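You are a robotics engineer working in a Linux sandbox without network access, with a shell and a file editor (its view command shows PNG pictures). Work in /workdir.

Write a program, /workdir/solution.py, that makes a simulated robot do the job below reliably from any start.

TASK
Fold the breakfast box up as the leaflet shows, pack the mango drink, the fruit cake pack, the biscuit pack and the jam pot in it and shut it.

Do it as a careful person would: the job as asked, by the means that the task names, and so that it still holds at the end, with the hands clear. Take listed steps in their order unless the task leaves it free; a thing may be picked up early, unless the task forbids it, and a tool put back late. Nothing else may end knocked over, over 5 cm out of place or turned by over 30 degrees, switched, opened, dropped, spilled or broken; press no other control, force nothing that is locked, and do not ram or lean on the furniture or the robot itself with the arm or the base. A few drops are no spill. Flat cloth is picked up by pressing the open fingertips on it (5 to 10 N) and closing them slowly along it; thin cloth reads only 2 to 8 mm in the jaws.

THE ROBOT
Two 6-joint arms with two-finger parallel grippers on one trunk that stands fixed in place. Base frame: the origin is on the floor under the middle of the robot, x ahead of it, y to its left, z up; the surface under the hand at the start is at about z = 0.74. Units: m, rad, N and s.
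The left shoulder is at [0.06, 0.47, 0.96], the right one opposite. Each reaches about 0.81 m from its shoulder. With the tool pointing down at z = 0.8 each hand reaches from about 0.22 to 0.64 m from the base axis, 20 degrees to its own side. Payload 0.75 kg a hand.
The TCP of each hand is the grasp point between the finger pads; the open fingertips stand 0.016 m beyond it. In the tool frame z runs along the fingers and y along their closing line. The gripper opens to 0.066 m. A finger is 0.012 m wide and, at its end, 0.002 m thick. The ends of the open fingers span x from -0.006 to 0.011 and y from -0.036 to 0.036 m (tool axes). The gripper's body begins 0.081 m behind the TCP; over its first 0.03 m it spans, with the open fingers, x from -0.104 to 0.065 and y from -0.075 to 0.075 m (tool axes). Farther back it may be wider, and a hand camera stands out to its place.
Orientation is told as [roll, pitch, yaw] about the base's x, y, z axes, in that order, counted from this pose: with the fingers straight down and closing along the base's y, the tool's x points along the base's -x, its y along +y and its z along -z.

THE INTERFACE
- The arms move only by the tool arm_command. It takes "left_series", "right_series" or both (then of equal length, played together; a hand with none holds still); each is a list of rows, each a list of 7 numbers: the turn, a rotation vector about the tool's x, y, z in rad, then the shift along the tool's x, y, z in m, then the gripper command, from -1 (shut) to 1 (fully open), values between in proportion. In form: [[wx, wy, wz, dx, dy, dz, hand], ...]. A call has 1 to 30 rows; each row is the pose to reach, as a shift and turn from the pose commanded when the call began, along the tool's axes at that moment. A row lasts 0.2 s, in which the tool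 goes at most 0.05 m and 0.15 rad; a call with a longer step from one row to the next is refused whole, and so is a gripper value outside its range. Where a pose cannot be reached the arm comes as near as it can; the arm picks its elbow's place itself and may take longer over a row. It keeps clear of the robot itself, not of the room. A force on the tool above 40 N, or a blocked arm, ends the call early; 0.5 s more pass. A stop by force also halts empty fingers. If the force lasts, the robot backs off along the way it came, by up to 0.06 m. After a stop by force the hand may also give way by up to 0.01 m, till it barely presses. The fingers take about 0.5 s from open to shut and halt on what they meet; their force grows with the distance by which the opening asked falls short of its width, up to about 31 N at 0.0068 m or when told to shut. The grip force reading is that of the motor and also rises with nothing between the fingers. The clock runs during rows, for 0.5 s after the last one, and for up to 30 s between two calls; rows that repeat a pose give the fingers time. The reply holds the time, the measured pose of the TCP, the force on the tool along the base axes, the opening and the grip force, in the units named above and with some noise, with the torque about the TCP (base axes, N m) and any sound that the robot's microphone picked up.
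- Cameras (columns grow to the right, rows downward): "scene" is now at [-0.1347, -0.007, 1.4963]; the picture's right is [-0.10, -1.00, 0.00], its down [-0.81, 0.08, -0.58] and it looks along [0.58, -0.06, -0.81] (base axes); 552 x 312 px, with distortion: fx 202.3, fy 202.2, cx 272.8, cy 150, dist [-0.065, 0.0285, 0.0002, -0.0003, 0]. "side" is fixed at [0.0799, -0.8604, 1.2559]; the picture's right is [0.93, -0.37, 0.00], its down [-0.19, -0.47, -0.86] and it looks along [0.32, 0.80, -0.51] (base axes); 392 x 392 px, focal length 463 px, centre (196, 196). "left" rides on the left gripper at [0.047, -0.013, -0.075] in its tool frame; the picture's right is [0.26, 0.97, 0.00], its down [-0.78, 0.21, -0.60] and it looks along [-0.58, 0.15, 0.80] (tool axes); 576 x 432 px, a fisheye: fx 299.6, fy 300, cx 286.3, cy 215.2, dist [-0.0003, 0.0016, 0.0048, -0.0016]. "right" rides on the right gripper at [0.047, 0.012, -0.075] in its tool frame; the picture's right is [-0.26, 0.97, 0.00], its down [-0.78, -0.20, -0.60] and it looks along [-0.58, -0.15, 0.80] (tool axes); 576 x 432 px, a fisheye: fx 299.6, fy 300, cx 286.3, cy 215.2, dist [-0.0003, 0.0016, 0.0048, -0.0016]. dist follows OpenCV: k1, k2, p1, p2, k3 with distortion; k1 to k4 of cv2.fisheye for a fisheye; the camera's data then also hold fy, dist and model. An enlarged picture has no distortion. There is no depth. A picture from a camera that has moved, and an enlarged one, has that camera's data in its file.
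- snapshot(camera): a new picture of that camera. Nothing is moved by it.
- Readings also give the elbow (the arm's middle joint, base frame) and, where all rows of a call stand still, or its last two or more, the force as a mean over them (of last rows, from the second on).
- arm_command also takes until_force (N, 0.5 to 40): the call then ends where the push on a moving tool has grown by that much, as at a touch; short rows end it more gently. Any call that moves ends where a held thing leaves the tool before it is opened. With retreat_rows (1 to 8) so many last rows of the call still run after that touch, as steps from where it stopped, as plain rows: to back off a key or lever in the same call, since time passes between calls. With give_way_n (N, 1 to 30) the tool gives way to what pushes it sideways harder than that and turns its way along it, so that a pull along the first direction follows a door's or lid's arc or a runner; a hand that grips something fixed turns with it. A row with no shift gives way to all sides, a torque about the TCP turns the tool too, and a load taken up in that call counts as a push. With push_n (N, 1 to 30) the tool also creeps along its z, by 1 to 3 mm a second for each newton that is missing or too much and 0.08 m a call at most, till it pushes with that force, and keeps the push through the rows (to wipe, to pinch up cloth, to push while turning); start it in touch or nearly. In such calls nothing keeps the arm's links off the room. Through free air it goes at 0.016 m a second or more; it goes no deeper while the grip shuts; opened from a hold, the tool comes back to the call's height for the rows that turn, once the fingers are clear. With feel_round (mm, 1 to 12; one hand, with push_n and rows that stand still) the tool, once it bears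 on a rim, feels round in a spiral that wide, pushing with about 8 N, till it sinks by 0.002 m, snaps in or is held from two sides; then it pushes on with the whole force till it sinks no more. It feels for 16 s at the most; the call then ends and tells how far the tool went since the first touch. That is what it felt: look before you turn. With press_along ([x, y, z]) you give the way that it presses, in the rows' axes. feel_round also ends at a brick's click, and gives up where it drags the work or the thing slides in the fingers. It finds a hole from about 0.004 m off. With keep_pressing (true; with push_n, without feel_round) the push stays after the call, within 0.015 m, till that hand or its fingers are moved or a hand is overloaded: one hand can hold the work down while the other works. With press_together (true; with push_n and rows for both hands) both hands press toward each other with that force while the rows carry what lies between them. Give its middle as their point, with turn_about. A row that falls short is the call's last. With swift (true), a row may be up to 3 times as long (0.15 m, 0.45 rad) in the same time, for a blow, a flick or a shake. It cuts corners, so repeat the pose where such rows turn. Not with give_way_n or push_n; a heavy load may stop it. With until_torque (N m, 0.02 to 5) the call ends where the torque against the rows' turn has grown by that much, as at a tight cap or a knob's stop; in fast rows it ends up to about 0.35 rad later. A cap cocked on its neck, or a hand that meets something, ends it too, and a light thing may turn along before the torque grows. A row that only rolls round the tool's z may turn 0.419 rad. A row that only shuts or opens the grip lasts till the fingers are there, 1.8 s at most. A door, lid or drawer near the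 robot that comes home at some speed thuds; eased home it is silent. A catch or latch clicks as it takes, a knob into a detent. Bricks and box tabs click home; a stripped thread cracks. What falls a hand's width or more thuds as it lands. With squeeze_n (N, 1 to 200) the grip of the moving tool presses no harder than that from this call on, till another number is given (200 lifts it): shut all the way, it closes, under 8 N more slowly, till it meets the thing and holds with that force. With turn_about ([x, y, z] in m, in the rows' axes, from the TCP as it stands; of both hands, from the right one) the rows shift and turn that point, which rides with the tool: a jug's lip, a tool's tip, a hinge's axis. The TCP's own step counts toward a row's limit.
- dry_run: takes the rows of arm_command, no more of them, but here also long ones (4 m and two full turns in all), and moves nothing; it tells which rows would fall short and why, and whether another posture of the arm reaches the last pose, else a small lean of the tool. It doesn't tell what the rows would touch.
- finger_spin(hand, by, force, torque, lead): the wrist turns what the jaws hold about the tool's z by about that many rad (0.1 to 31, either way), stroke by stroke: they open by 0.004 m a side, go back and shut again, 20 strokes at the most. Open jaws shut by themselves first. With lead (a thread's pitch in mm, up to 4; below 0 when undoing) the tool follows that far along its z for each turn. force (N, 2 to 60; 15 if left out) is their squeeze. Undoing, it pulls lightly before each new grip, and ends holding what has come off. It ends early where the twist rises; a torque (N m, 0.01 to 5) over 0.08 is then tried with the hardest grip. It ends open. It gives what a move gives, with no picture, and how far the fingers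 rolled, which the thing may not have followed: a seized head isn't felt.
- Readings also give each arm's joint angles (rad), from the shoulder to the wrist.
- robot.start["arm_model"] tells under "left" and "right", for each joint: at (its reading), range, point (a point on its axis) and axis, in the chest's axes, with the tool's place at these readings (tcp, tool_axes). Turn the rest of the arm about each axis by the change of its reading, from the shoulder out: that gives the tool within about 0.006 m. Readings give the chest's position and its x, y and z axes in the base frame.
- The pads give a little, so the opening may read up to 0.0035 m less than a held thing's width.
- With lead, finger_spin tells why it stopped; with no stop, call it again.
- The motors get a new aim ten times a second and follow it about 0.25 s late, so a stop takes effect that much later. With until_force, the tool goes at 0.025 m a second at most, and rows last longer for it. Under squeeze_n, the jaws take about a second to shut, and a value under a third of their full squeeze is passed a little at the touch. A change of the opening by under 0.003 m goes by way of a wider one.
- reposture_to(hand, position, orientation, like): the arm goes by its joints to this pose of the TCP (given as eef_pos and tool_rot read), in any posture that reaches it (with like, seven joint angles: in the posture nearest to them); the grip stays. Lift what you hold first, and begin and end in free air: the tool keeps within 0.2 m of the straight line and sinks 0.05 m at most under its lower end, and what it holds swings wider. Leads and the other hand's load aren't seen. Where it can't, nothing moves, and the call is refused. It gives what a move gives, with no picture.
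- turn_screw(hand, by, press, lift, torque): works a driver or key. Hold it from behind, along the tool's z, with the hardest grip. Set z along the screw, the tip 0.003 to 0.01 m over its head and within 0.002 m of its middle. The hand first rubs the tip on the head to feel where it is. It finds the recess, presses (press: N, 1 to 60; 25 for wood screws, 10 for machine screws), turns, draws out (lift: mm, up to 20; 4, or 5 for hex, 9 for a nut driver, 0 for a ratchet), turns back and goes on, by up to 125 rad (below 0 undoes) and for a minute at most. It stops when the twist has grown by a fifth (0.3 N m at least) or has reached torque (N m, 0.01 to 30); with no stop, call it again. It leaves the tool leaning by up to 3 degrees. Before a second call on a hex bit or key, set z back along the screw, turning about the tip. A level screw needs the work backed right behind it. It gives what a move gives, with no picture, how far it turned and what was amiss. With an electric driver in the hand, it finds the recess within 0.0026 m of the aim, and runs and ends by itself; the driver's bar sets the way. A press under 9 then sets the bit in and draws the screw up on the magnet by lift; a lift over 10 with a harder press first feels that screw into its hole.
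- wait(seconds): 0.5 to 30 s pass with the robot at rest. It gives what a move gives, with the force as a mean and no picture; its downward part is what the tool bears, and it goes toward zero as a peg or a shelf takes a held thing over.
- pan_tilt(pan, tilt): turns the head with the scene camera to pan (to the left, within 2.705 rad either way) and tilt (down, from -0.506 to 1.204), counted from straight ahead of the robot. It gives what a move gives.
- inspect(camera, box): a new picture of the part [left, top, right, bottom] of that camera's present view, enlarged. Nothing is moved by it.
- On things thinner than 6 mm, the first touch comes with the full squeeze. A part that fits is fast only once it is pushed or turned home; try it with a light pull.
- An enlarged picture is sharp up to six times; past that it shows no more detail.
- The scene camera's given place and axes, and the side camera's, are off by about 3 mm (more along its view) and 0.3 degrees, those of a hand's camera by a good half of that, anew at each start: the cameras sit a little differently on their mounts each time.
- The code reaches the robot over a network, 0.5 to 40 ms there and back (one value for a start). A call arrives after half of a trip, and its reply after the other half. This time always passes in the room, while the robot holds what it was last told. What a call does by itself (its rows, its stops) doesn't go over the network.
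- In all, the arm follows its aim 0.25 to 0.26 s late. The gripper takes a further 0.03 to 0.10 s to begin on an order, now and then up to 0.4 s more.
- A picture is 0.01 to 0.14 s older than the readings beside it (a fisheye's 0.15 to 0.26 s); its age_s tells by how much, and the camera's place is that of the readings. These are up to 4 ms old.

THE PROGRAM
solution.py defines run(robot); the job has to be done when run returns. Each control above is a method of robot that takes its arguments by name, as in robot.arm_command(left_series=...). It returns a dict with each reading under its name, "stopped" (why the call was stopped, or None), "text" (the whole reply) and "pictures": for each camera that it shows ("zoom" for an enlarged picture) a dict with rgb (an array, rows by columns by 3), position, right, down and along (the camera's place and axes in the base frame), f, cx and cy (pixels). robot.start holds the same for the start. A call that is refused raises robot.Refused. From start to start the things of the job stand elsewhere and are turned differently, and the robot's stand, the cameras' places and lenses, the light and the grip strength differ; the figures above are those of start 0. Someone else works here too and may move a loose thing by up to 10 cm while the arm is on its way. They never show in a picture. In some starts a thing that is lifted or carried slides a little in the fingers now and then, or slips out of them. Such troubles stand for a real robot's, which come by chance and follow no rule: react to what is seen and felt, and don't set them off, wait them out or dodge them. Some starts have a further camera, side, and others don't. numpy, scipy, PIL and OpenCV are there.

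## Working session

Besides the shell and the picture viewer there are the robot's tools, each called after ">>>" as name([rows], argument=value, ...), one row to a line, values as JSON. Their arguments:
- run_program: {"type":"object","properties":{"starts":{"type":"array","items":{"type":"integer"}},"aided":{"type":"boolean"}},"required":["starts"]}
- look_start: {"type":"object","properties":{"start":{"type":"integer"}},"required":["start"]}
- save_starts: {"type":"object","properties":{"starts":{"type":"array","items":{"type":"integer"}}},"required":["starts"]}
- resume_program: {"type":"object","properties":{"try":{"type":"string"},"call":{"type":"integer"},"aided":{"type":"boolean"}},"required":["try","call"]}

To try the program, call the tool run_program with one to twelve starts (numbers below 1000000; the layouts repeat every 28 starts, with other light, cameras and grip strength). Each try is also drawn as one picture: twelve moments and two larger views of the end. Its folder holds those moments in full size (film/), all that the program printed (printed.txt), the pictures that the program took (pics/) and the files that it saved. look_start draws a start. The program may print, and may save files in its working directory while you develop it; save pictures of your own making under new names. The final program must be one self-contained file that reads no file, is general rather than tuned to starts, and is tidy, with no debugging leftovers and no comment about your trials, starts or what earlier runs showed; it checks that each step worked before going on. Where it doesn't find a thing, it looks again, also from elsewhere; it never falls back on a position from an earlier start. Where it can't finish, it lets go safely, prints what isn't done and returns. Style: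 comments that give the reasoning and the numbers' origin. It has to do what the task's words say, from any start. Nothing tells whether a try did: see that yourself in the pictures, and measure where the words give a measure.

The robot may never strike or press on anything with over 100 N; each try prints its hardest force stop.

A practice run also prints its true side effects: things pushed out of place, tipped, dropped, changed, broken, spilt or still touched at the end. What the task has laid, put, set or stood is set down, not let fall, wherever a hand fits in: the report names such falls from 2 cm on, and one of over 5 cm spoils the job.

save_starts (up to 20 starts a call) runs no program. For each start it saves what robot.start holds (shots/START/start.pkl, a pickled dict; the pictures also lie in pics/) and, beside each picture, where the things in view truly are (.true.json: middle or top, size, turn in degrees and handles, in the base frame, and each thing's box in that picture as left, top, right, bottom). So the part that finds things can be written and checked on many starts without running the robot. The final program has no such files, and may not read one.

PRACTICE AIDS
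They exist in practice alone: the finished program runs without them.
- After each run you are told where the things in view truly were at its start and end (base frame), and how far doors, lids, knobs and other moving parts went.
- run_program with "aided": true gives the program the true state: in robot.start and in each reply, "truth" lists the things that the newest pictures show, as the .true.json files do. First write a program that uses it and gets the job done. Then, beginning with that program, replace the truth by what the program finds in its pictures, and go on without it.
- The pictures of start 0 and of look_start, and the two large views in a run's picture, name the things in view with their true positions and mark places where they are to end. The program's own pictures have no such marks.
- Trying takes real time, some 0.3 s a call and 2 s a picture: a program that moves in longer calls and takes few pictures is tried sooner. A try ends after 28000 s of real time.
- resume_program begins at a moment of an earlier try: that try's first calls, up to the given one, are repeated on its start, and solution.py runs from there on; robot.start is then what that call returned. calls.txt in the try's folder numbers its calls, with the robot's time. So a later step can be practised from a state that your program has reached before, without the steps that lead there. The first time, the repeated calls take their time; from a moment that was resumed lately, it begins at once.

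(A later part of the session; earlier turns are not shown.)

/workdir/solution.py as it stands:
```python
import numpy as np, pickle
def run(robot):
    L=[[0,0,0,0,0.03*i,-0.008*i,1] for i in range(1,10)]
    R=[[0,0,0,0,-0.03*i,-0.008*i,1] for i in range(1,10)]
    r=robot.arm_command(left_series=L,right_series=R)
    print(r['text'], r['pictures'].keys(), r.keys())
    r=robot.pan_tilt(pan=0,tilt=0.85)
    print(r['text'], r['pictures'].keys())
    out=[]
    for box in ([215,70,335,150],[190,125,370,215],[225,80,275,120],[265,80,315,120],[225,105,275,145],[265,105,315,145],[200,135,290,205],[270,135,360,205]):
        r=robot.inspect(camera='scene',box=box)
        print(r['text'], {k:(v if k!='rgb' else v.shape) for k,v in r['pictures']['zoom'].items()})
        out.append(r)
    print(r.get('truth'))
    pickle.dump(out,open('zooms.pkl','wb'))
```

View /workdir/pics/z.png

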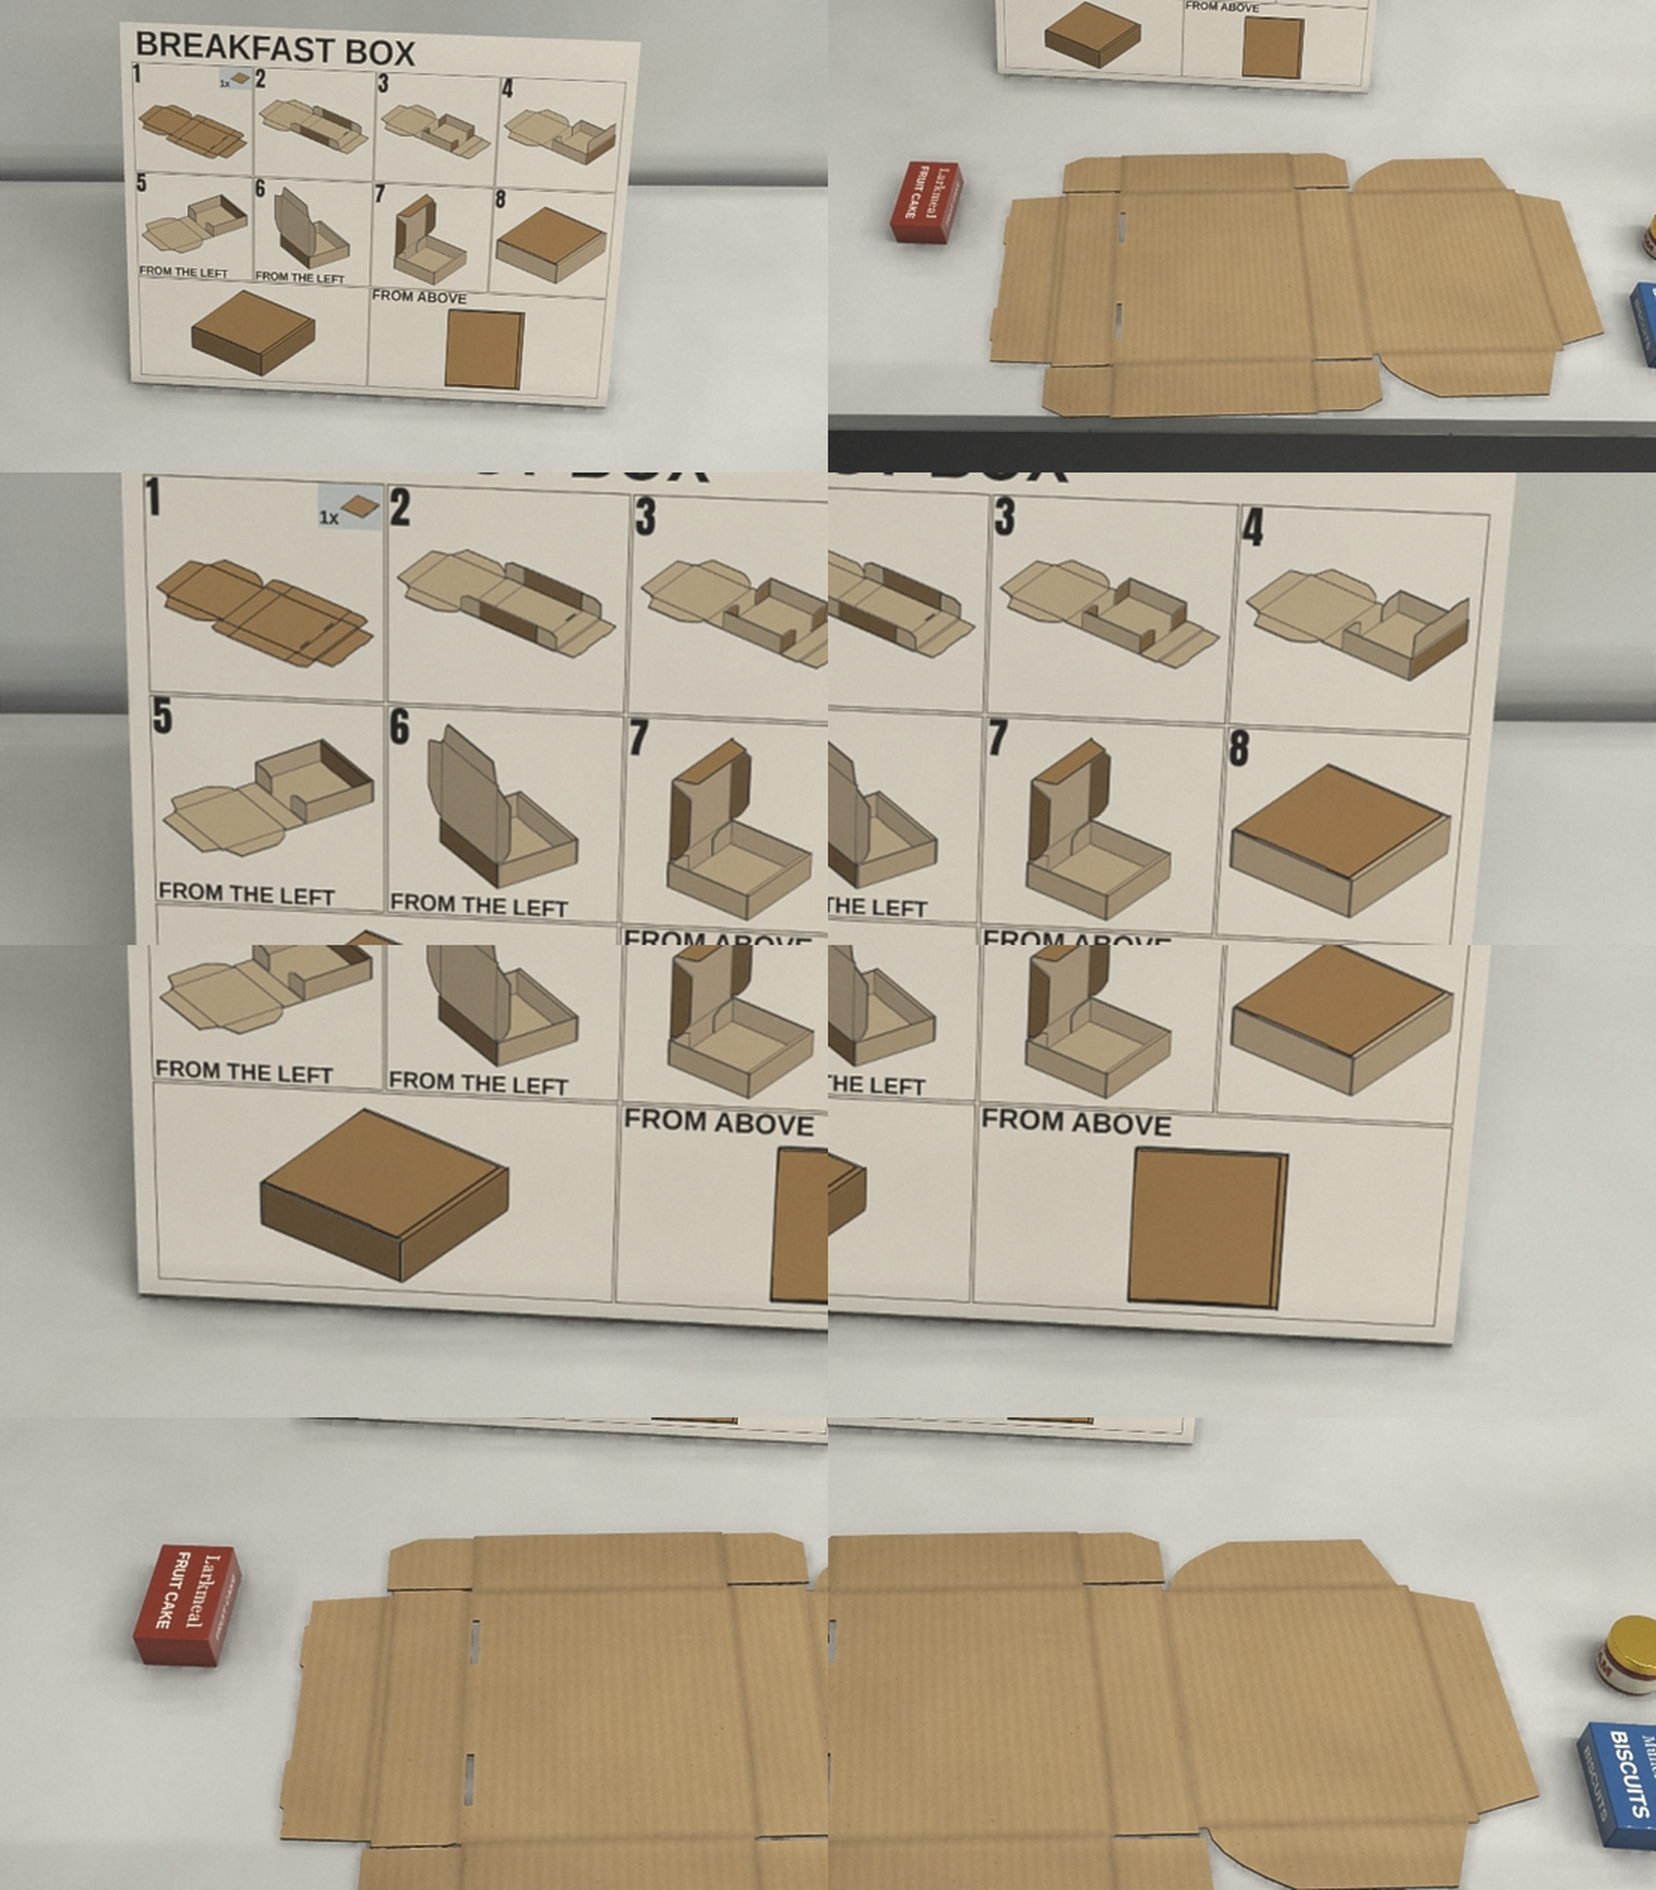

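```bash
cd /workdir && head -c 1800 runs/003_start4/printed.txt; mkdir -p dev; cat > dev/cam.py <<'E'
import numpy as np, cv2
def project(pic, P):
    P=np.asarray(P,float)
    d=P-np.asarray(pic['position'])
    x,y,z=d@np.asarray(pic['right']),d@np.asarray(pic['down']),d@np.asarray(pic['along'])
    m=pic.get('model')
    if m=='fisheye':
        r=np.hypot(x,y)+1e-12; t=np.arctan2(r,z); k=pic['dist']; t2=t*t
        s=t*(1+t2*(k[0]+t2*(k[1]+t2*(k[2]+t2*k[3]))))/r
        a,b=x*s,y*s
    else:
        a,b=x/z,y/z
        if m=='radial':
            k1,k2,p1,p2,k3=pic['dist']; r2=a*a+b*b; s=1+r2*(k1+r2*(k2+r2*k3))
            a,b=a*s+2*p1*a*b+p2*(r2+2*a*a), b*s+p1*(r2+2*b*b)+2*p2*a*b
    return np.stack([pic['cx']+pic['f']*a, pic['cy']+pic.get('fy',pic['f'])*b],-1)
E
python3 -c "
import sys; sys.path.insert(0,'dev')
from cam import *
import pickle
Z=pickle.load(open('runs/003_start4/zooms.pkl','rb'))
a=np.radians(-178.0); ex=np.array([np.cos(a),np.sin(a),0]); ey=np.array([-np.sin(a),np.cos(a),0])
S=3
Y,X=np.meshgrid(np.arange(-220*S,380*S)/S/1000,np.arange(-160*S,160*S)/S/1000)
P=np.array([0.383,0.002,0.743])+X[...,None]*ex+Y[...,None]*ey
out=None
for i in (1,6,7):
    p=Z[i]['pictures']['zoom']; uv=project(p,P).astype(np.float32)
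    im=cv2.remap(p['rgb'],uv[...,0],uv[...,1],cv2.INTER_CUBIC)
    ok=(uv[...,0]>2)&(uv[...,0]<549)&(uv[...,1]>2)&(uv[...,1]<312)
    out=im if out is None else np.where(ok[...,None],im,out)
out=out.copy()
for y in range(-200,380,50):
    cv2.line(out,((y+220)*S,0),((y+220)*S,12),(255,0,0),1); cv2.putText(out,str(y),((y+220)*S+2,22),0,0.4,(255,0,0))
cv2.imwrite('pics/rect.png',out[...,::-1])
"
```

```text
time_s: 2.4
left_eef_pos: [0.3776, 0.4502, 1.0472]
left_tool_rot: [0.0, 0.032, -0.004]
left_contact_force: [0.1, -0.3, -4.3]
left_torque: [-0.02, -0.2, 0.02]
left_finger_gap: 0.066
left_finger_force: 0.0
left_joint angles: [0.061, -0.113, 0.0, 1.745, 0.002, 1.543, 0.058]
left_elbow: [0.085, 0.4681, 1.265]
right_eef_pos: [0.3987, -0.492, 1.0967]
right_tool_rot: [0.007, 0.026, 0.002]
right_contact_force: [-1.1, -0.4, -2.6]
right_torque: [-0.05, -0.14, -0.04]
right_finger_gap: 0.066
right_finger_force: 0.0
right_joint angles: [-0.068, -0.042, 0.0, 1.499, 0.005, 1.712, -0.07]
right_elbow: [0.1069, -0.473, 1.2621]
left joints allow a turn about the tool's z of: [2.967, -2.967]
right joints allow a turn about the tool's z of: [3.142, -2.967]
chest position: [-0.0001, 0.0, 0.96]
chest axes: [[1.0, 0.0, 0.0], [0.0, 1.0, 0.0], [0.0, 0.0, 1.0]]
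head pan, tilt: [-0.077, 1.018] dict_keys([]) dict_keys(['stopped', 'text', 'time_s', 'left_eef_pos', 'left_tool_rot', 'left_contact_force', 'left_torque', 'left_finger_gap', 'left_finger_force', 'left_joint angles', 'left_elbow', 'right_eef_pos', 'right_tool_rot', 'right_contact_force', 'right_torque', 'right_finger_gap', 'right_finger_force', 'right_joint angles', 'right_elbow', "left joints allow a turn about the tool's z of", "right joints allow a turn about the tool's z of", 'chest position', 'chest axes', 'head pan, tilt', 'truth', 'pictures'])
time_s: 3.5
left_eef_pos: [0.3775, 0.4518, 1.0479]
left_tool_rot: [0.0, 0.03, 0.0]
left_contact_force: [1.0, -0.6, -3.2]
left_torque: [0.03, -0.22, 0.04]
left_finger_gap: 0.066
left_finger_force: 0.0
left_joint angles: [0.056, -0.115, 0.0, 1.744, 0.002, 1.543, 0.054]
left_elbow: [0.0849, 0.469, 1.2651]
right_eef_pos: [0.399, -0.4934, 1.0983]
right_tool_rot: [0.007, 0.023, 0.0]
right_contact_fo
```

View /workdir/pics/rect.png

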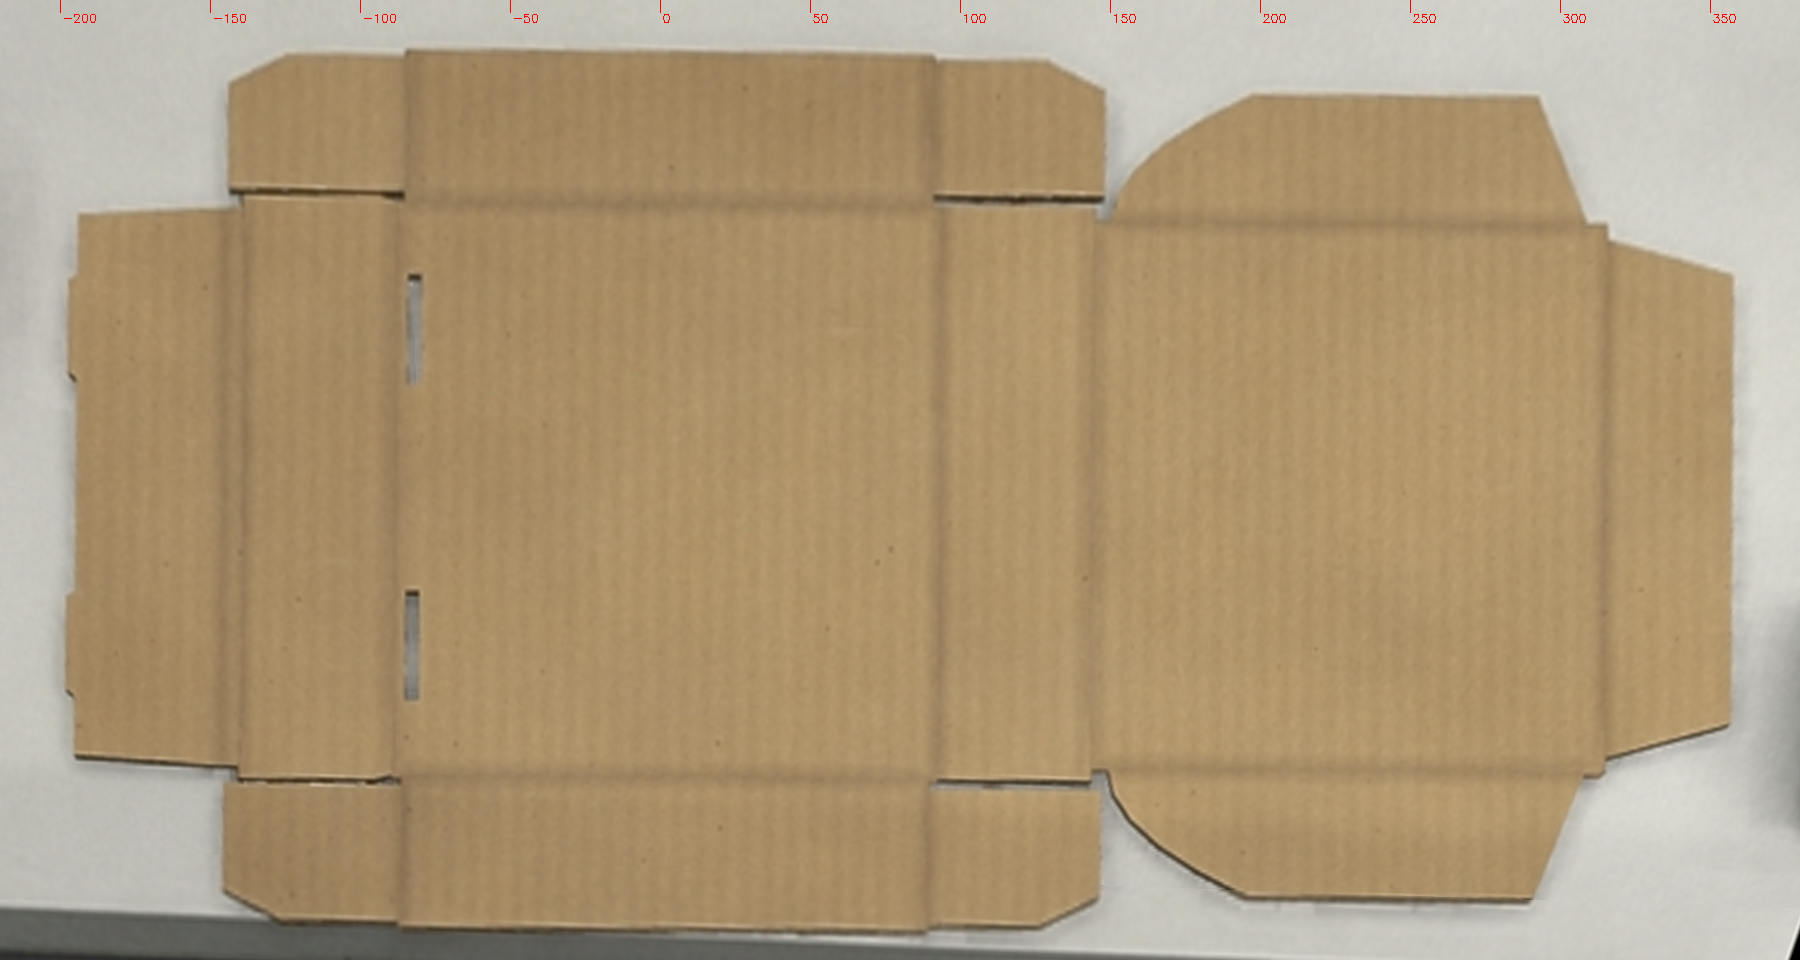

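```bash
cd /workdir && cat > dev/piv.py <<'E'
import json,glob,numpy as np,collections
def truth(s):
    T={}
    for f in glob.glob(f'shots/{s}/pics/*.true.json'):
        for e in json.load(open(f))['things']: T[e['name']]=e
    return T
if __name__=='__main__':
  acc=collections.defaultdict(list)
  for s in range(28):
    T=truth(s); c=np.array(T['breakfast box']['centre'])
    a=np.radians(T['breakfast box']['yaw'])
    if 'breakfast box lid flap' in T:
        d=np.array(T['breakfast box lid flap']['centre'])-c; a=np.arctan2(d[1],d[0])-np.pi/2
    R=np.array([[np.cos(a),-np.sin(a),0],[np.sin(a),np.cos(a),0],[0,0,1]])
    for n,e in T.items():
        if 'pivot' in e: acc[n].append(np.r_[(np.array(e['pivot'])-c)@R*1000,(np.array(e['centre'])-c)@R*1000,e['now']])
  for n,v in acc.items(): print(n[14:],len(v),np.round(np.mean(v,0),1),np.ptp(np.array(v)[:,-1]))
E
python3 dev/piv.py
cat > dev/base0.py <<'E'
import numpy as np, pickle, cv2
from scipy.spatial.transform import Rotation as Rot
np.set_printoptions(precision=4, suppress=True, linewidth=200)
DOWN=np.diag([-1.,1,-1])
def rot(ax,deg): return Rot.from_euler(ax,deg,degrees=True).as_matrix()
class Bot:
    def __init__(s,robot):
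        s.robot=robot; s.r=robot.start
        s.cmd={h:s.meas(h) for h in ('left','right')}; s.grip={'left':1,'right':1}
    def meas(s,h): return np.array(s.r[h+'_eef_pos']), Rot.from_euler('xyz',s.r[h+'_tool_rot']).as_matrix()@DOWN
    def move(s,step=0.04,hold=0,opts={},**goals):
        n=1
        for h,(p,R,g) in goals.items():
            p0,R0=s.cmd[h]; n=max(n,np.linalg.norm(p-p0)/step,Rot.from_matrix(R0.T@R).magnitude()/0.14)
        n=int(np.ceil(n)); path={}
        for h,(p,R,g) in goals.items():
            p0,R0=s.cmd[h]; w=Rot.from_matrix(R0.T@R).as_rotvec()
            path[h]=[(p0+(np.array(p)-p0)*t,R0@Rot.from_rotvec(w*t).as_matrix(),g) for t in list(np.arange(1,n+1)/n)+[1]*hold]
        for k in range(0,n+hold,30):
            a={}
            for h in path:
                p0,R0=s.cmd[h]
                a[h+'_series']=[[*map(float,Rot.from_matrix(R0.T@R).as_rotvec()),*map(float,R0.T@(p-p0)),g] for p,R,g in path[h][k:k+30]]
                s.cmd[h]=path[h][k:k+30][-1][:2]
            s.r=s.robot.arm_command(**a,**opts)
        return s.r
    def show(s,h,tag=''):
        p,R=s.meas(h); pc,Rc=s.cmd[h]
        print(tag,h,s.r['time_s'],p,'err',np.round((p-pc)*1000,1),np.round(np.degrees(Rot.from_matrix(R@Rc.T).as_rotvec()),1),'F',s.r[h+'_contact_force'],s.r['stopped'])
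    def zoom(s,cam,P,half):
        pic=s.last[cam]; uv=project(pic,P); H,W=pic['rgb'].shape[:2]
        return s.robot.inspect(camera=cam,box=[float(uv[0]-half*W/H),float(uv[1]-half),float(uv[0]+half*W/H),float(uv[1]+half)])['pictures']['zoom']
E
cat > dev/e1.py <<'E'
def run(robot):
    b=Bot(robot); b.last=dict(robot.start['pictures'])
    P=np.array([0.30,-0.35,0.88])
    b.move(left=(np.array([0.35,0.3,0.9]),DOWN,1),right=(P,DOWN,1)); b.show('left'); b.show('right')
    b.r=robot.wait(seconds=1); b.show('right')
    b.r=robot.wait(seconds=2); b.show('right')
    out=[]
    d=P-b.last['side']['position']; az=np.degrees(np.arctan2(d[1],d[0]))
    for yaw,g in ((az-90,1),(az,1),(az,-1),(az+45,-1)):
        R=rot('z',az)@rot('y',25)@rot('z',yaw-az)@DOWN
        b.move(right=(P,R,g),hold=4); b.show('right')
        p,Rm=b.meas('right')
        out.append((b.zoom('side',p-Rm[:,2]*0.09,120),p,Rm))
        out.append((b.zoom('side',p-Rm[:,2]*0.025,45),p,Rm))
    out.append((robot.snapshot(camera='right')['pictures']['right'],p,Rm))
    pickle.dump(out,open('g.pkl','wb'))
    P=np.array([0.40,0.1,0.80])
    b.move(left=(P,DOWN,-1)); b.show('left')
    for ax in range(3):
        for sg in (1,1,1,1,-1,-1,-1,-1):
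            P=P.copy(); P[ax]+=0.004*sg
            b.move(left=(P,DOWN,-1)); b.show('left',f'{ax} {sg}')
E
cat dev/cam.py dev/base0.py dev/e1.py > solution.py
```

```text
back wall 27 [  0.2  91.6   0.    0.2 117.4   0.    0. ] 0.0
lid 24 [0.000e+00 1.427e+02 0.000e+00 1.000e-01 2.293e+02 0.000e+00 0.000e+00] 0.0
right side 19 [ 9.660e+01 -1.000e-01  0.000e+00  1.221e+02 -1.000e-01  0.000e+00
  0.000e+00] 0.0
right lid wing 24 [ 92.1 229.3  -0.  112.1 232.7  -0.    0. ] 0.0
right back ear 22 [122.9  88.1   0.  122.1 116.7   0.    0. ] 0.0
right front ear 26 [ 122.7  -88.3   -0.   122.  -117.6   -0.     0. ] 0.0
left lid wing 14 [ -91.7  229.6    0.  -111.9  232.8    0.     0. ] 0.0
left back ear 13 [-122.4   88.4    0.  -121.8  116.8    0.     0. ] 0.0
lid flap 14 [ -0.  315.7   0.    0.  336.7   0.    0. ] 0.0
front wall 27 [   0.   -91.5   -0.    -0.  -117.1   -0.     0. ] 0.0
wall top 25 [  -0.  -142.6   -0.    -0.  -146.2   -0.     0. ] 0.0
left front ear 15 [-1.229e+02 -8.790e+01 -1.000e-01 -1.221e+02 -1.173e+02 -1.000e-01
  0.000e+00] 0.0
inner wall 21 [-1.000e-01 -1.493e+02 -0.000e+00 -3.000e-01 -1.746e+02 -0.000e+00
  0.000e+00] 0.0
left side 9 [ -96.5    0.4    0.  -122.1    0.4    0.     0. ] 0.0
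```

>>> run_program(starts=[4])

```text
start 4: the program ran to its end; ended at 35 s after 41 calls; force stops 0; side effects: none; picture: runs/004_start4/film.png
truly, at the start (base frame, m): breakfast box middle [0.383, 0.002, 0.741], turned -178.0 degrees; mango drink middle [0.31, 0.485, 0.756], turned 27.0 degrees; breakfast box inside top [0.383, 0.0, 0.743], turned -178.0 degrees; fruit cake pack middle [0.453, 0.283, 0.756], turned 178.0 degrees; biscuit pack middle [0.321, -0.413, 0.753], turned 177.0 degrees; jam pot middle [0.415, -0.443, 0.757], turned 177.0 degrees; breakfast box inner wall middle [0.377, 0.176, 0.741], turned to -0.0 degrees (shut 90.0, open 0.0); breakfast box wall top middle [0.378, 0.148, 0.741], turned to -0.0 degrees (shut 90.0, open 0.0); breakfast box front wall middle [0.379, 0.119, 0.741], turned to -0.0 degrees (shut 90.0, open 0.0); breakfast box right front ear middle [0.257, 0.115, 0.741], turned to -0.0 degrees (shut 90.0, open 0.0); breakfast box left front ear middle [0.501, 0.123, 0.741], turned to -0.0 degrees (shut 90.0, open 0.0); breakfast box lid middle [0.391, -0.227, 0.741], turned to 0.0 degrees (shut 90.0, open 0.0); breakfast box left lid wing middle [0.503, -0.227, 0.741], turned to 0.0 degrees (shut 90.0, open 0.0); breakfast box back wall middle [0.387, -0.115, 0.741], turned to -0.0 degrees (shut 90.0, open 0.0); breakfast box lid flap middle [0.395, -0.335, 0.741], turned to 0.0 degrees (shut 90.0, open 0.0); breakfast box right lid wing middle [0.279, -0.234, 0.741], turned to 0.0 degrees (shut 90.0, open 0.0)
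truly, at the end (base frame, m): breakfast box middle [0.383, 0.002, 0.741], turned -178.0 degrees; mango drink middle [0.31, 0.485, 0.756], turned 27.0 degrees; breakfast box inside top [0.383, 0.0, 0.743], turned -178.0 degrees; fruit cake pack middle [0.453, 0.283, 0.756], turned 178.0 degrees; biscuit pack middle [0.321, -0.413, 0.753], turned 177.0 degrees; jam pot middle [0.415, -0.443, 0.757], turned 177.0 degrees; breakfast box front wall middle [0.379, 0.119, 0.741], turned to -0.0 degrees (shut 90.0, open 0.0); breakfast box wall top middle [0.378, 0.148, 0.741], turned to -0.0 degrees (shut 90.0, open 0.0); breakfast box inner wall middle [0.377, 0.176, 0.741], turned to -0.0 degrees (shut 90.0, open 0.0); breakfast box left front ear middle [0.501, 0.123, 0.741], turned to -0.0 degrees (shut 90.0, open 0.0); breakfast box left side middle [0.505, 0.006, 0.741], turned to 0.0 degrees (shut 90.0, open 0.0); breakfast box right front ear middle [0.257, 0.115, 0.741], turned to -0.0 degrees (shut 90.0, open 0.0); breakfast box lid flap middle [0.395, -0.335, 0.741], turned to 0.0 degrees (shut 90.0, open 0.0); breakfast box right lid wing middle [0.279, -0.234, 0.741], turned to 0.0 degrees (shut 90.0, open 0.0); breakfast box right side middle [0.261, -0.002, 0.741], turned to 0.0 degrees (shut 90.0, open 0.0); breakfast box lid middle [0.391, -0.227, 0.741], turned to 0.0 degrees (shut 90.0, open 0.0)
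truly, parts that move: breakfast box inner wall turns from 90 (shut) to 0 (open) degrees: -0 at the start, -0 to -0 on the way, -0 at the end; breakfast box wall top turns from 90 (shut) to 0 (open) degrees: -0 at the start, -0 to -0 on the way, -0 at the end; breakfast box front wall turns from 90 (shut) to 0 (open) degrees: -0 at the start, -0 to -0 on the way, -0 at the end; breakfast box right front ear turns from 90 (shut) to 0 (open) degrees: -0 at the start, -0 to -0 on the way, -0 at the end; breakfast box left front ear turns from 90 (shut) to 0 (open) degrees: -0 at the start, -0 to -0 on the way, -0 at the end; breakfast box lid turns from 90 (shut) to 0 (open) degrees: 0 at the start, 0 to 0 on the way, 0 at the end; breakfast box left lid wing turns from 90 (shut) to 0 (open) degrees: 0 at the start, 0 to 0 on the way, 0 at the end; breakfast box back wall turns from 90 (shut) to 0 (open) degrees: -0 at the start, -0 to -0 on the way, -0 at the end
t 18.2 [0.3974 0.101  0.8039] err [-2.6  1.   3.9] [-0.3 -0.4 -0. ] F [-5.7, 5.9, 1.1] None
0 1 left 19.0 [0.4011 0.0977 0.8046] err [-2.9 -2.3  4.6] [-0.3 -0.5 -0. ] F [-6.3, 7.0, 1.3] None
0 1 left 19.7 [0.4053 0.098  0.8035] err [-2.7 -2.   3.5] [-0.3 -0.4 -0. ] F [-6.6, 7.3, 0.6] None
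0 1 left 20.4 [0.4094 0.0987 0.8041] err [-2.6 -1.3  4.1] [-0.2 -0.4 -0. ] F [-6.7, 6.0, 1.2] None
0 1 left 21.1 [0.4138 0.0984 0.8038] err [-2.2 -1.6  3.8] [-0.2 -0.4 -0. ] F [-6.2, 6.5, 1.1] None
0 -1 left 21.8 [0.4137 0.0982 0.8038] err [ 1.7 -1.8  3.8] [-0.2 -0.4 -0. ] F [0.8, -0.7, 2.0] None
0 -1 left 22.5 [0.4094 0.1001 0.7992] err [ 1.4  0.1 -0.8] [0.2 0.  0. ] F [4.0, -4.3, 0.4] None
0 -1 left 23.2 [0.4048 0.1007 0.7956] err [ 0.8  0.7 -4.4] [ 0.5  0.2 -0.1] F [4.7, -4.9, -0.4] None
0 -1 left 23.9 [0.4005 0.101  0.7925] err [ 0.5  1.  -7.5] [ 0.7  0.5 -0. ] F [5.9, -5.8, -1.4] None
1 1 left 24.6 [0.3976 0.1043 0.7882] err [ -2.4   0.3 -11.8] [ 1.1  0.8 -0. ] F [6.3, -7.3, -2.2] None
1 1 left 25.3 [0.3969 0.1083 0.7868] err [ -3.1   0.3 -13.2] [ 1.3  1.  -0. ] F [6.9, -7.8, -3.1] None
1 1 left 26.0 [0.3962 0.1126 0.7863] err [ -3.8   0.6 -13.7] [ 1.2  1.  -0. ] F [7.4, -7.1, -2.0] None
1 1 left 26.7 [0.3963 0.1166 0.7871] err [ -3.7   0.6 -12.9] [ 1.2  0.9 -0. ] F [6.6, -7.9, -3.5] None
1 -1 left 27.4 [0.3963 0.1167 0.7873] err [ -3.7   4.7 -12.7] [ 1.2  0.9 -0. ] F [0.1, 0.2, -4.4] None
1 -1 left 28.2 [0.3972 0.1123 0.7907] err [-2.8  4.3 -9.3] [ 0.8  0.6 -0. ] F [-2.5, 3.8, -2.5] None
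1 -1 left 28.9 [0.3983 0.1072 0.795 ] err [-1.7  3.2 -5. ] [ 0.5  0.2 -0.1] F [-4.0, 4.4, -0.5] None
1 -1 left 29.6 [0.4    0.1021 0.8004] err [0.  2.1 0.4] [ 0.1 -0.1  0. ] F [-5.4, 5.1, 1.0] None
2 1 left 30.3 [0.3997 0.1014 0.8019] err [-0.3  1.4 -2.1] [0.2 0.  0. ] F [-4.7, 5.5, -0.1] None
2 1 left 31.0 [0.3987 0.1026 0.8021] err [-1.3  2.6 -5.9] [ 0.5  0.3 -0. ] F [-3.9, 4.5, -1.4] None
2 1 left 31.7 [0.3983 0.1029 0.8032] err [-1.7  2.9 -8.8] [ 0.8  0.5 -0. ] F [-3.2, 3.6, -2.4] None
2 1 left 32.4 [0.3973 0.1039 0.8038] err [ -2.7   3.9 -12.2] [ 1.1  0.8 -0.1] F [-1.5, 1.9, -3.1] None
2 -1 left 33.1 [0.3981 0.1031 0.804 ] err [-1.9  3.1 -8. ] [ 0.9  0.7 -0.1] F [0.8, -1.4, -2.3] None
2 -1 left 33.8 [0.3991 0.1022 0.8038] err [-0.9  2.2 -4.2] [ 0.7  0.4 -0.1] F [-1.5, 0.5, -0.4] None
2 -1 left 34.5 [0.4005 0.1006 0.804 ] err [0.5 0.6 0. ] [ 0.2 -0.  -0.1] F [1.6, -1.1, 1.1] None
2 -1 left 35.2 [0.4014 0.0993 0.8039] err [ 1.4 -0.7  3.9] [-0.2 -0.4 -0.1] F [1.0, -0.7, 1.1] None
```

```bash
cd /workdir; head -9 runs/004_start4/printed.txt; python3 -c "
import sys; sys.path.insert(0,'dev')
from cam import *
import pickle
Z=pickle.load(open('runs/004_start4/g.pkl','rb'))
ims=[]
for pic,p,R in Z[:8]:
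    im=pic['rgb'].copy()
    uv=project(pic,[p,p+R[:,0]*.01,p+R[:,1]*.01,p+R[:,2]*.016]).round().astype(int)
    for k,c in enumerate([(255,0,0),(0,255,0),(0,0,255)]): cv2.line(im,tuple(uv[0]),tuple(uv[k+1]),c,1)
    ims.append((255*(im/255.)**0.6).astype(np.uint8))
W=np.vstack([np.hstack(ims[0::2]),np.hstack(ims[1::2])])
cv2.imwrite('pics/g.png',W[...,::-1])
"
```

```text
 left 1.8 [0.349  0.2954 0.8935] err [-1.  -4.6 -6.5] [0.3 0.6 0.1] F [5.6, -4.2, -1.1] None
 right 1.8 [ 0.3019 -0.3482  0.879 ] err [ 1.9  1.8 -1. ] [-0.3  0.8  0.2] F [3.9, 2.1, -0.7] None
 right 3.3 [ 0.3004 -0.3495  0.8786] err [ 0.4  0.5 -1.4] [-0.1  0.5  0.2] F [5.2, 2.4, -0.8] None
 right 5.8 [ 0.3001 -0.3496  0.8786] err [ 0.1  0.4 -1.4] [-0.1  0.5  0.2] F [3.5, 1.4, -1.6] None
 right 8.3 [ 0.2997 -0.3504  0.882 ] err [-0.3 -0.4  2. ] [ 0.5 -0.3  0.2] F [-4.4, -3.7, -0.5] None
 right 12.0 [ 0.3007 -0.3495  0.8823] err [0.7 0.5 2.3] [ 0.5 -0.5 -0.2] F [-1.6, -1.0, -0.1] None
 right 14.0 [ 0.3009 -0.3494  0.8821] err [0.9 0.6 2.1] [ 0.5 -0.6 -0.2] F [0.4, -0.1, 1.0] None
 right 16.5 [ 0.301  -0.3495  0.8821] err [1.  0.5 2.1] [ 0.5 -0.6 -0.2] F [-0.1, -0.5, 0.9] None
 left 18.2 [0.3974 0.101  0.8039] err [-2.6  1.   3.9] [-0.3 -0.4 -0. ] F [-5.7, 5.9, 1.1] None
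```

View /workdir/pics/g.png

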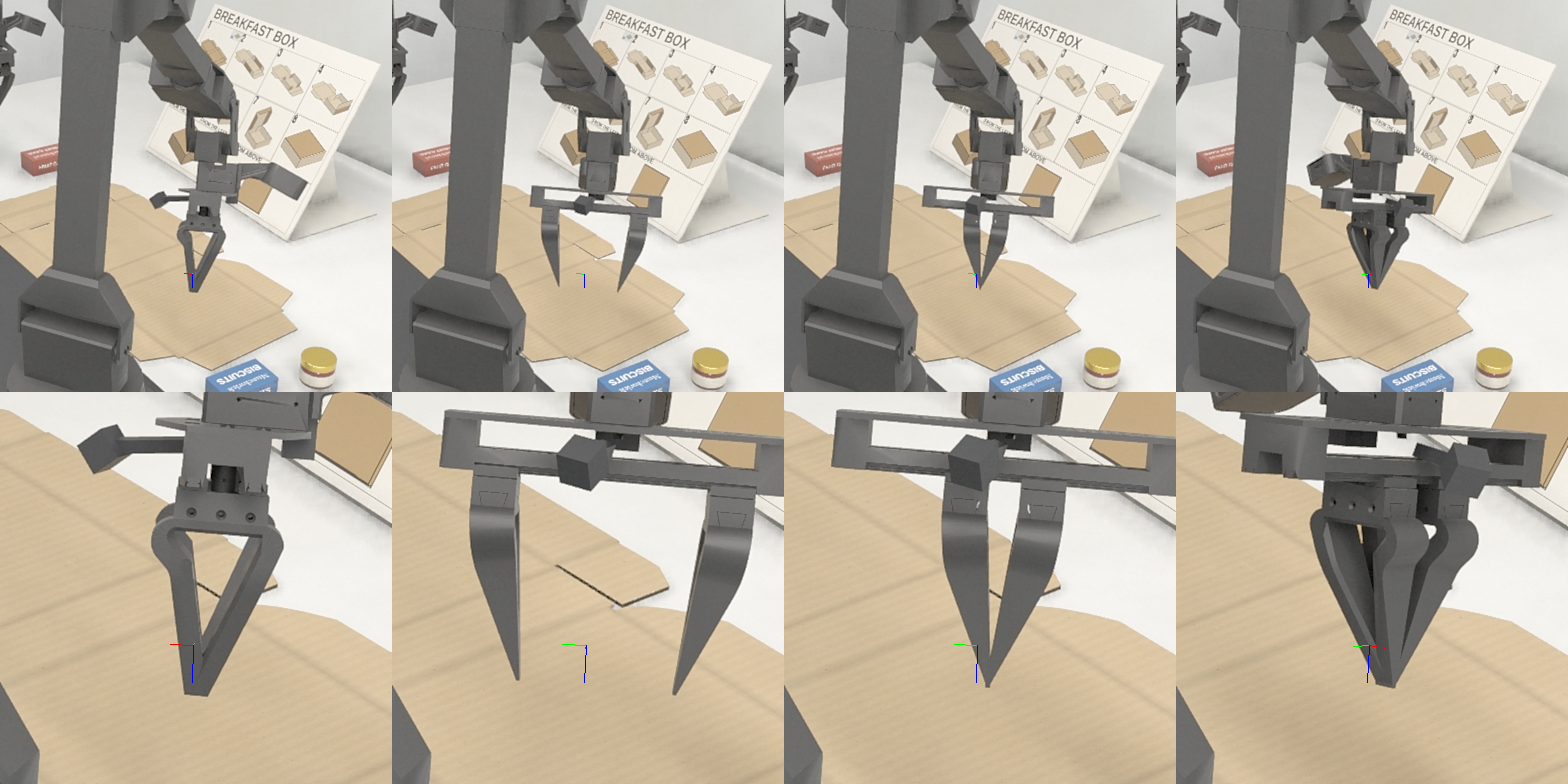

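```bash
cd /workdir && cat > dev/kin.py <<'E'
import numpy as np
from scipy.spatial.transform import Rotation as Rot
JOINTS=[0,1,3,4,5,6]
def turn(axis,a):
    x,y,z=axis; K=np.array([[0,-z,y],[z,0,-x],[-y,x,0]])
    return np.eye(3)+np.sin(a)*K+(1-np.cos(a))*K@K
class Kin:
    def __init__(s,m,chest):
        s.at=np.array(m['at'])[JOINTS]; s.range=np.array(m['range'])[JOINTS]
        s.pt=np.array(m['point'])[JOINTS]+chest; ax=np.array(m['axis'])[JOINTS]; s.ax=ax/np.linalg.norm(ax,axis=1)[:,None]
        s.tcp=np.array(m['tcp'])+chest; s.R=Rot.from_matrix(np.array(m['tool_axes']).T).as_matrix()
    def fk(s,q,full=False):
        R=np.eye(3); t=np.zeros(3); P=[];A=[]
        for i in range(6):
            P.append(R@s.pt[i]+t); A.append(R@s.ax[i])
            Q=turn(s.ax[i],q[i]-s.at[i]); t=t+R@(s.pt[i]-Q@s.pt[i]); R=R@Q
        p=R@s.tcp+t
        if full: return p,R@s.R,np.array(P),np.array(A)
        return p,R@s.R
    def jac(s,q):
        p,R,P,A=s.fk(q,True); return p,R,np.vstack([np.cross(A,p-P).T,A.T])
    def ik(s,p,R,q):
        q=np.array(q,float)
        for _ in range(60):
            p0,R0,J=s.jac(q); e=np.r_[p-p0,Rot.from_matrix(R@R0.T).as_rotvec()]
            if np.abs(e).max()<1e-6: break
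            d=np.linalg.solve(J.T@J+1e-6*np.eye(6),J.T@e); q+=d*min(1,0.4/np.abs(d).max())
        return q
E
cat > dev/e2.py <<'E'
def run(robot):
    b=Bot(robot); b.last=dict(robot.start['pictures']); log=[]; pics=[]
    def rec(tag): log.append((tag,dict(b.cmd),{k:v for k,v in b.r.items() if k not in('pictures','text')}))
    park={'left':(np.array([0.33,0.42,0.95]),DOWN,1),'right':(np.array([0.33,-0.42,0.95]),DOWN,1)}
    b.move(**park); rec('park')
    robot.pan_tilt(pan=-0.1,tilt=0.95)
    b.last['scene']=robot.snapshot(camera='scene')['pictures']['scene']
    pics.append(('scene',b.zoom('scene',[0.385,-0.08,0.74],45),None))
    rng=np.random.default_rng(1)
    for h,sg in (('left',1),('right',-1)):
        for (x,y,z,yaw,tx,ty) in [(.33,.1,.86,-50,0,0),(.28,0,.84,0,0,0),(.28,0,.84,0,0,-25),(.42,.12,.84,-90,-25,0),(.48,.05,.85,-120,0,30),(.5,0,.82,-90,-15,35),(.38,-.08,.82,-90,-30,0),(.3,-.1,.82,-30,-20,0),(.3,-.1,.82,50,-20,0),(.38,.2,.82,-90,0,0),(.3,.2,.88,-60,15,0),(.33,.1,.86,-50,0,0)]:
            P=np.array([x,sg*y-0.04*(sg<0),z]); R=rot('x',sg*tx)@rot('y',ty)@rot('z',sg*yaw)@DOWN
            b.move(**{h:(P,R,1)}); rec('big')
            b.r=robot.wait(seconds=1); rec('wait')
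            r=robot.snapshot(camera=h); pics.append((h,r['pictures'][h],log[-1]))
            pics.append(('zoom',b.zoom('scene',P+[0,0,0.03],28),log[-1]))
            for k in range(4):
                P=P+rng.normal(size=3)*[.012,.012,.008]; R=Rot.from_rotvec(rng.normal(size=3)*.04).as_matrix()@R
                b.move(step=0.005,**{h:(P,R,1)}); rec('small')
            b.r=robot.wait(seconds=1); rec('wait')
        b.move(**{h:park[h]}); rec('park')
    pickle.dump((log,pics,robot.start),open('d.pkl','wb'))
E
cat dev/cam.py dev/base0.py dev/e2.py > solution.py
```

```text
(no output)
```

>>> run_program(starts=[4], aided=true)

```text
start 4: the program ran to its end; ended at 247 s after 222 calls; force stops 0; side effects: none; picture: runs/005_start4/film.png
truly, at the start (base frame, m): breakfast box middle [0.383, 0.002, 0.741], turned -178.0 degrees; mango drink middle [0.31, 0.485, 0.756], turned 27.0 degrees; breakfast box inside top [0.383, 0.0, 0.743], turned -178.0 degrees; fruit cake pack middle [0.453, 0.283, 0.756], turned 178.0 degrees; biscuit pack middle [0.321, -0.413, 0.753], turned 177.0 degrees; jam pot middle [0.415, -0.443, 0.757], turned 177.0 degrees; breakfast box inner wall middle [0.377, 0.176, 0.741], turned to -0.0 degrees (shut 90.0, open 0.0); breakfast box wall top middle [0.378, 0.148, 0.741], turned to -0.0 degrees (shut 90.0, open 0.0); breakfast box front wall middle [0.379, 0.119, 0.741], turned to -0.0 degrees (shut 90.0, open 0.0); breakfast box right front ear middle [0.257, 0.115, 0.741], turned to -0.0 degrees (shut 90.0, open 0.0); breakfast box left front ear middle [0.501, 0.123, 0.741], turned to -0.0 degrees (shut 90.0, open 0.0); breakfast box lid middle [0.391, -0.227, 0.741], turned to 0.0 degrees (shut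 90.0, open 0.0); breakfast box left lid wing middle [0.503, -0.227, 0.741], turned to 0.0 degrees (shut 90.0, open 0.0); breakfast box back wall middle [0.387, -0.115, 0.741], turned to -0.0 degrees (shut 90.0, open 0.0); breakfast box lid flap middle [0.395, -0.335, 0.741], turned to 0.0 degrees (shut 90.0, open 0.0); breakfast box right lid wing middle [0.279, -0.234, 0.741], turned to 0.0 degrees (shut 90.0, open 0.0)
truly, at the end (base frame, m): breakfast box middle [0.304, -0.151, 0.742], turned -170.0 degrees; mango drink middle [0.31, 0.485, 0.756], turned 27.0 degrees; breakfast box inside top [0.304, -0.153, 0.743], turned -170.0 degrees; fruit cake pack middle [0.453, 0.283, 0.756], turned 178.0 degrees; biscuit pack middle [0.355, -0.529, 0.753], turned -170.0 degrees; jam pot middle [0.435, -0.514, 0.757], turned 157.0 degrees; breakfast box lid flap middle [0.361, -0.483, 0.742], turned to -0.1 degrees (shut 90.0, open 0.0); breakfast box lid middle [0.343, -0.377, 0.742], turned to 0.0 degrees (shut 90.0, open 0.0); breakfast box right lid wing middle [0.233, -0.399, 0.742], turned to 0.5 degrees (shut 90.0, open 0.0); breakfast box left lid wing middle [0.454, -0.362, 0.742], turned to 0.4 degrees (shut 90.0, open 0.0); breakfast box back wall middle [0.324, -0.267, 0.742], turned to -0.0 degrees (shut 90.0, open 0.0); breakfast box right back ear middle [0.204, -0.287, 0.742], turned to 0.3 degrees (shut 90.0, open 0.0); breakfast box left back ear middle [0.444, -0.246, 0.742], turned to 0.3 degrees (shut 90.0, open 0.0); breakfast box right side middle [0.184, -0.172, 0.742], turned to 0.1 degrees (shut 90.0, open 0.0); breakfast box left side middle [0.425, -0.131, 0.742], turned to 0.3 degrees (shut 90.0, open 0.0); breakfast box front wall middle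 [0.284, -0.036, 0.742], turned to -0.0 degrees (shut 90.0, open 0.0)
truly, parts that move: breakfast box inner wall turns from 90 (shut) to 0 (open) degrees: -0 at the start, -0 to -0 on the way, 0 at the end; breakfast box wall top turns from 90 (shut) to 0 (open) degrees: -0 at the start, -0 to -0 on the way, 0 at the end; breakfast box front wall turns from 90 (shut) to 0 (open) degrees: -0 at the start, -0 to 0.1 on the way, -0 at the end; breakfast box right front ear turns from 90 (shut) to 0 (open) degrees: -0 at the start, -0 to -0 on the way, -0 at the end; breakfast box left front ear turns from 90 (shut) to 0 (open) degrees: -0 at the start, -0 to 0.3 on the way, 0.3 at the end; breakfast box lid turns from 90 (shut) to 0 (open) degrees: 0 at the start, 0 to 0.3 on the way, 0 at the end; breakfast box left lid wing turns from 90 (shut) to 0 (open) degrees: 0 at the start, 0 to 0.4 on the way, 0.4 at the end; breakfast box back wall turns from 90 (shut) to 0 (open) degrees: -0 at the start, -0.1 to -0 on the way, -0 at the end
```

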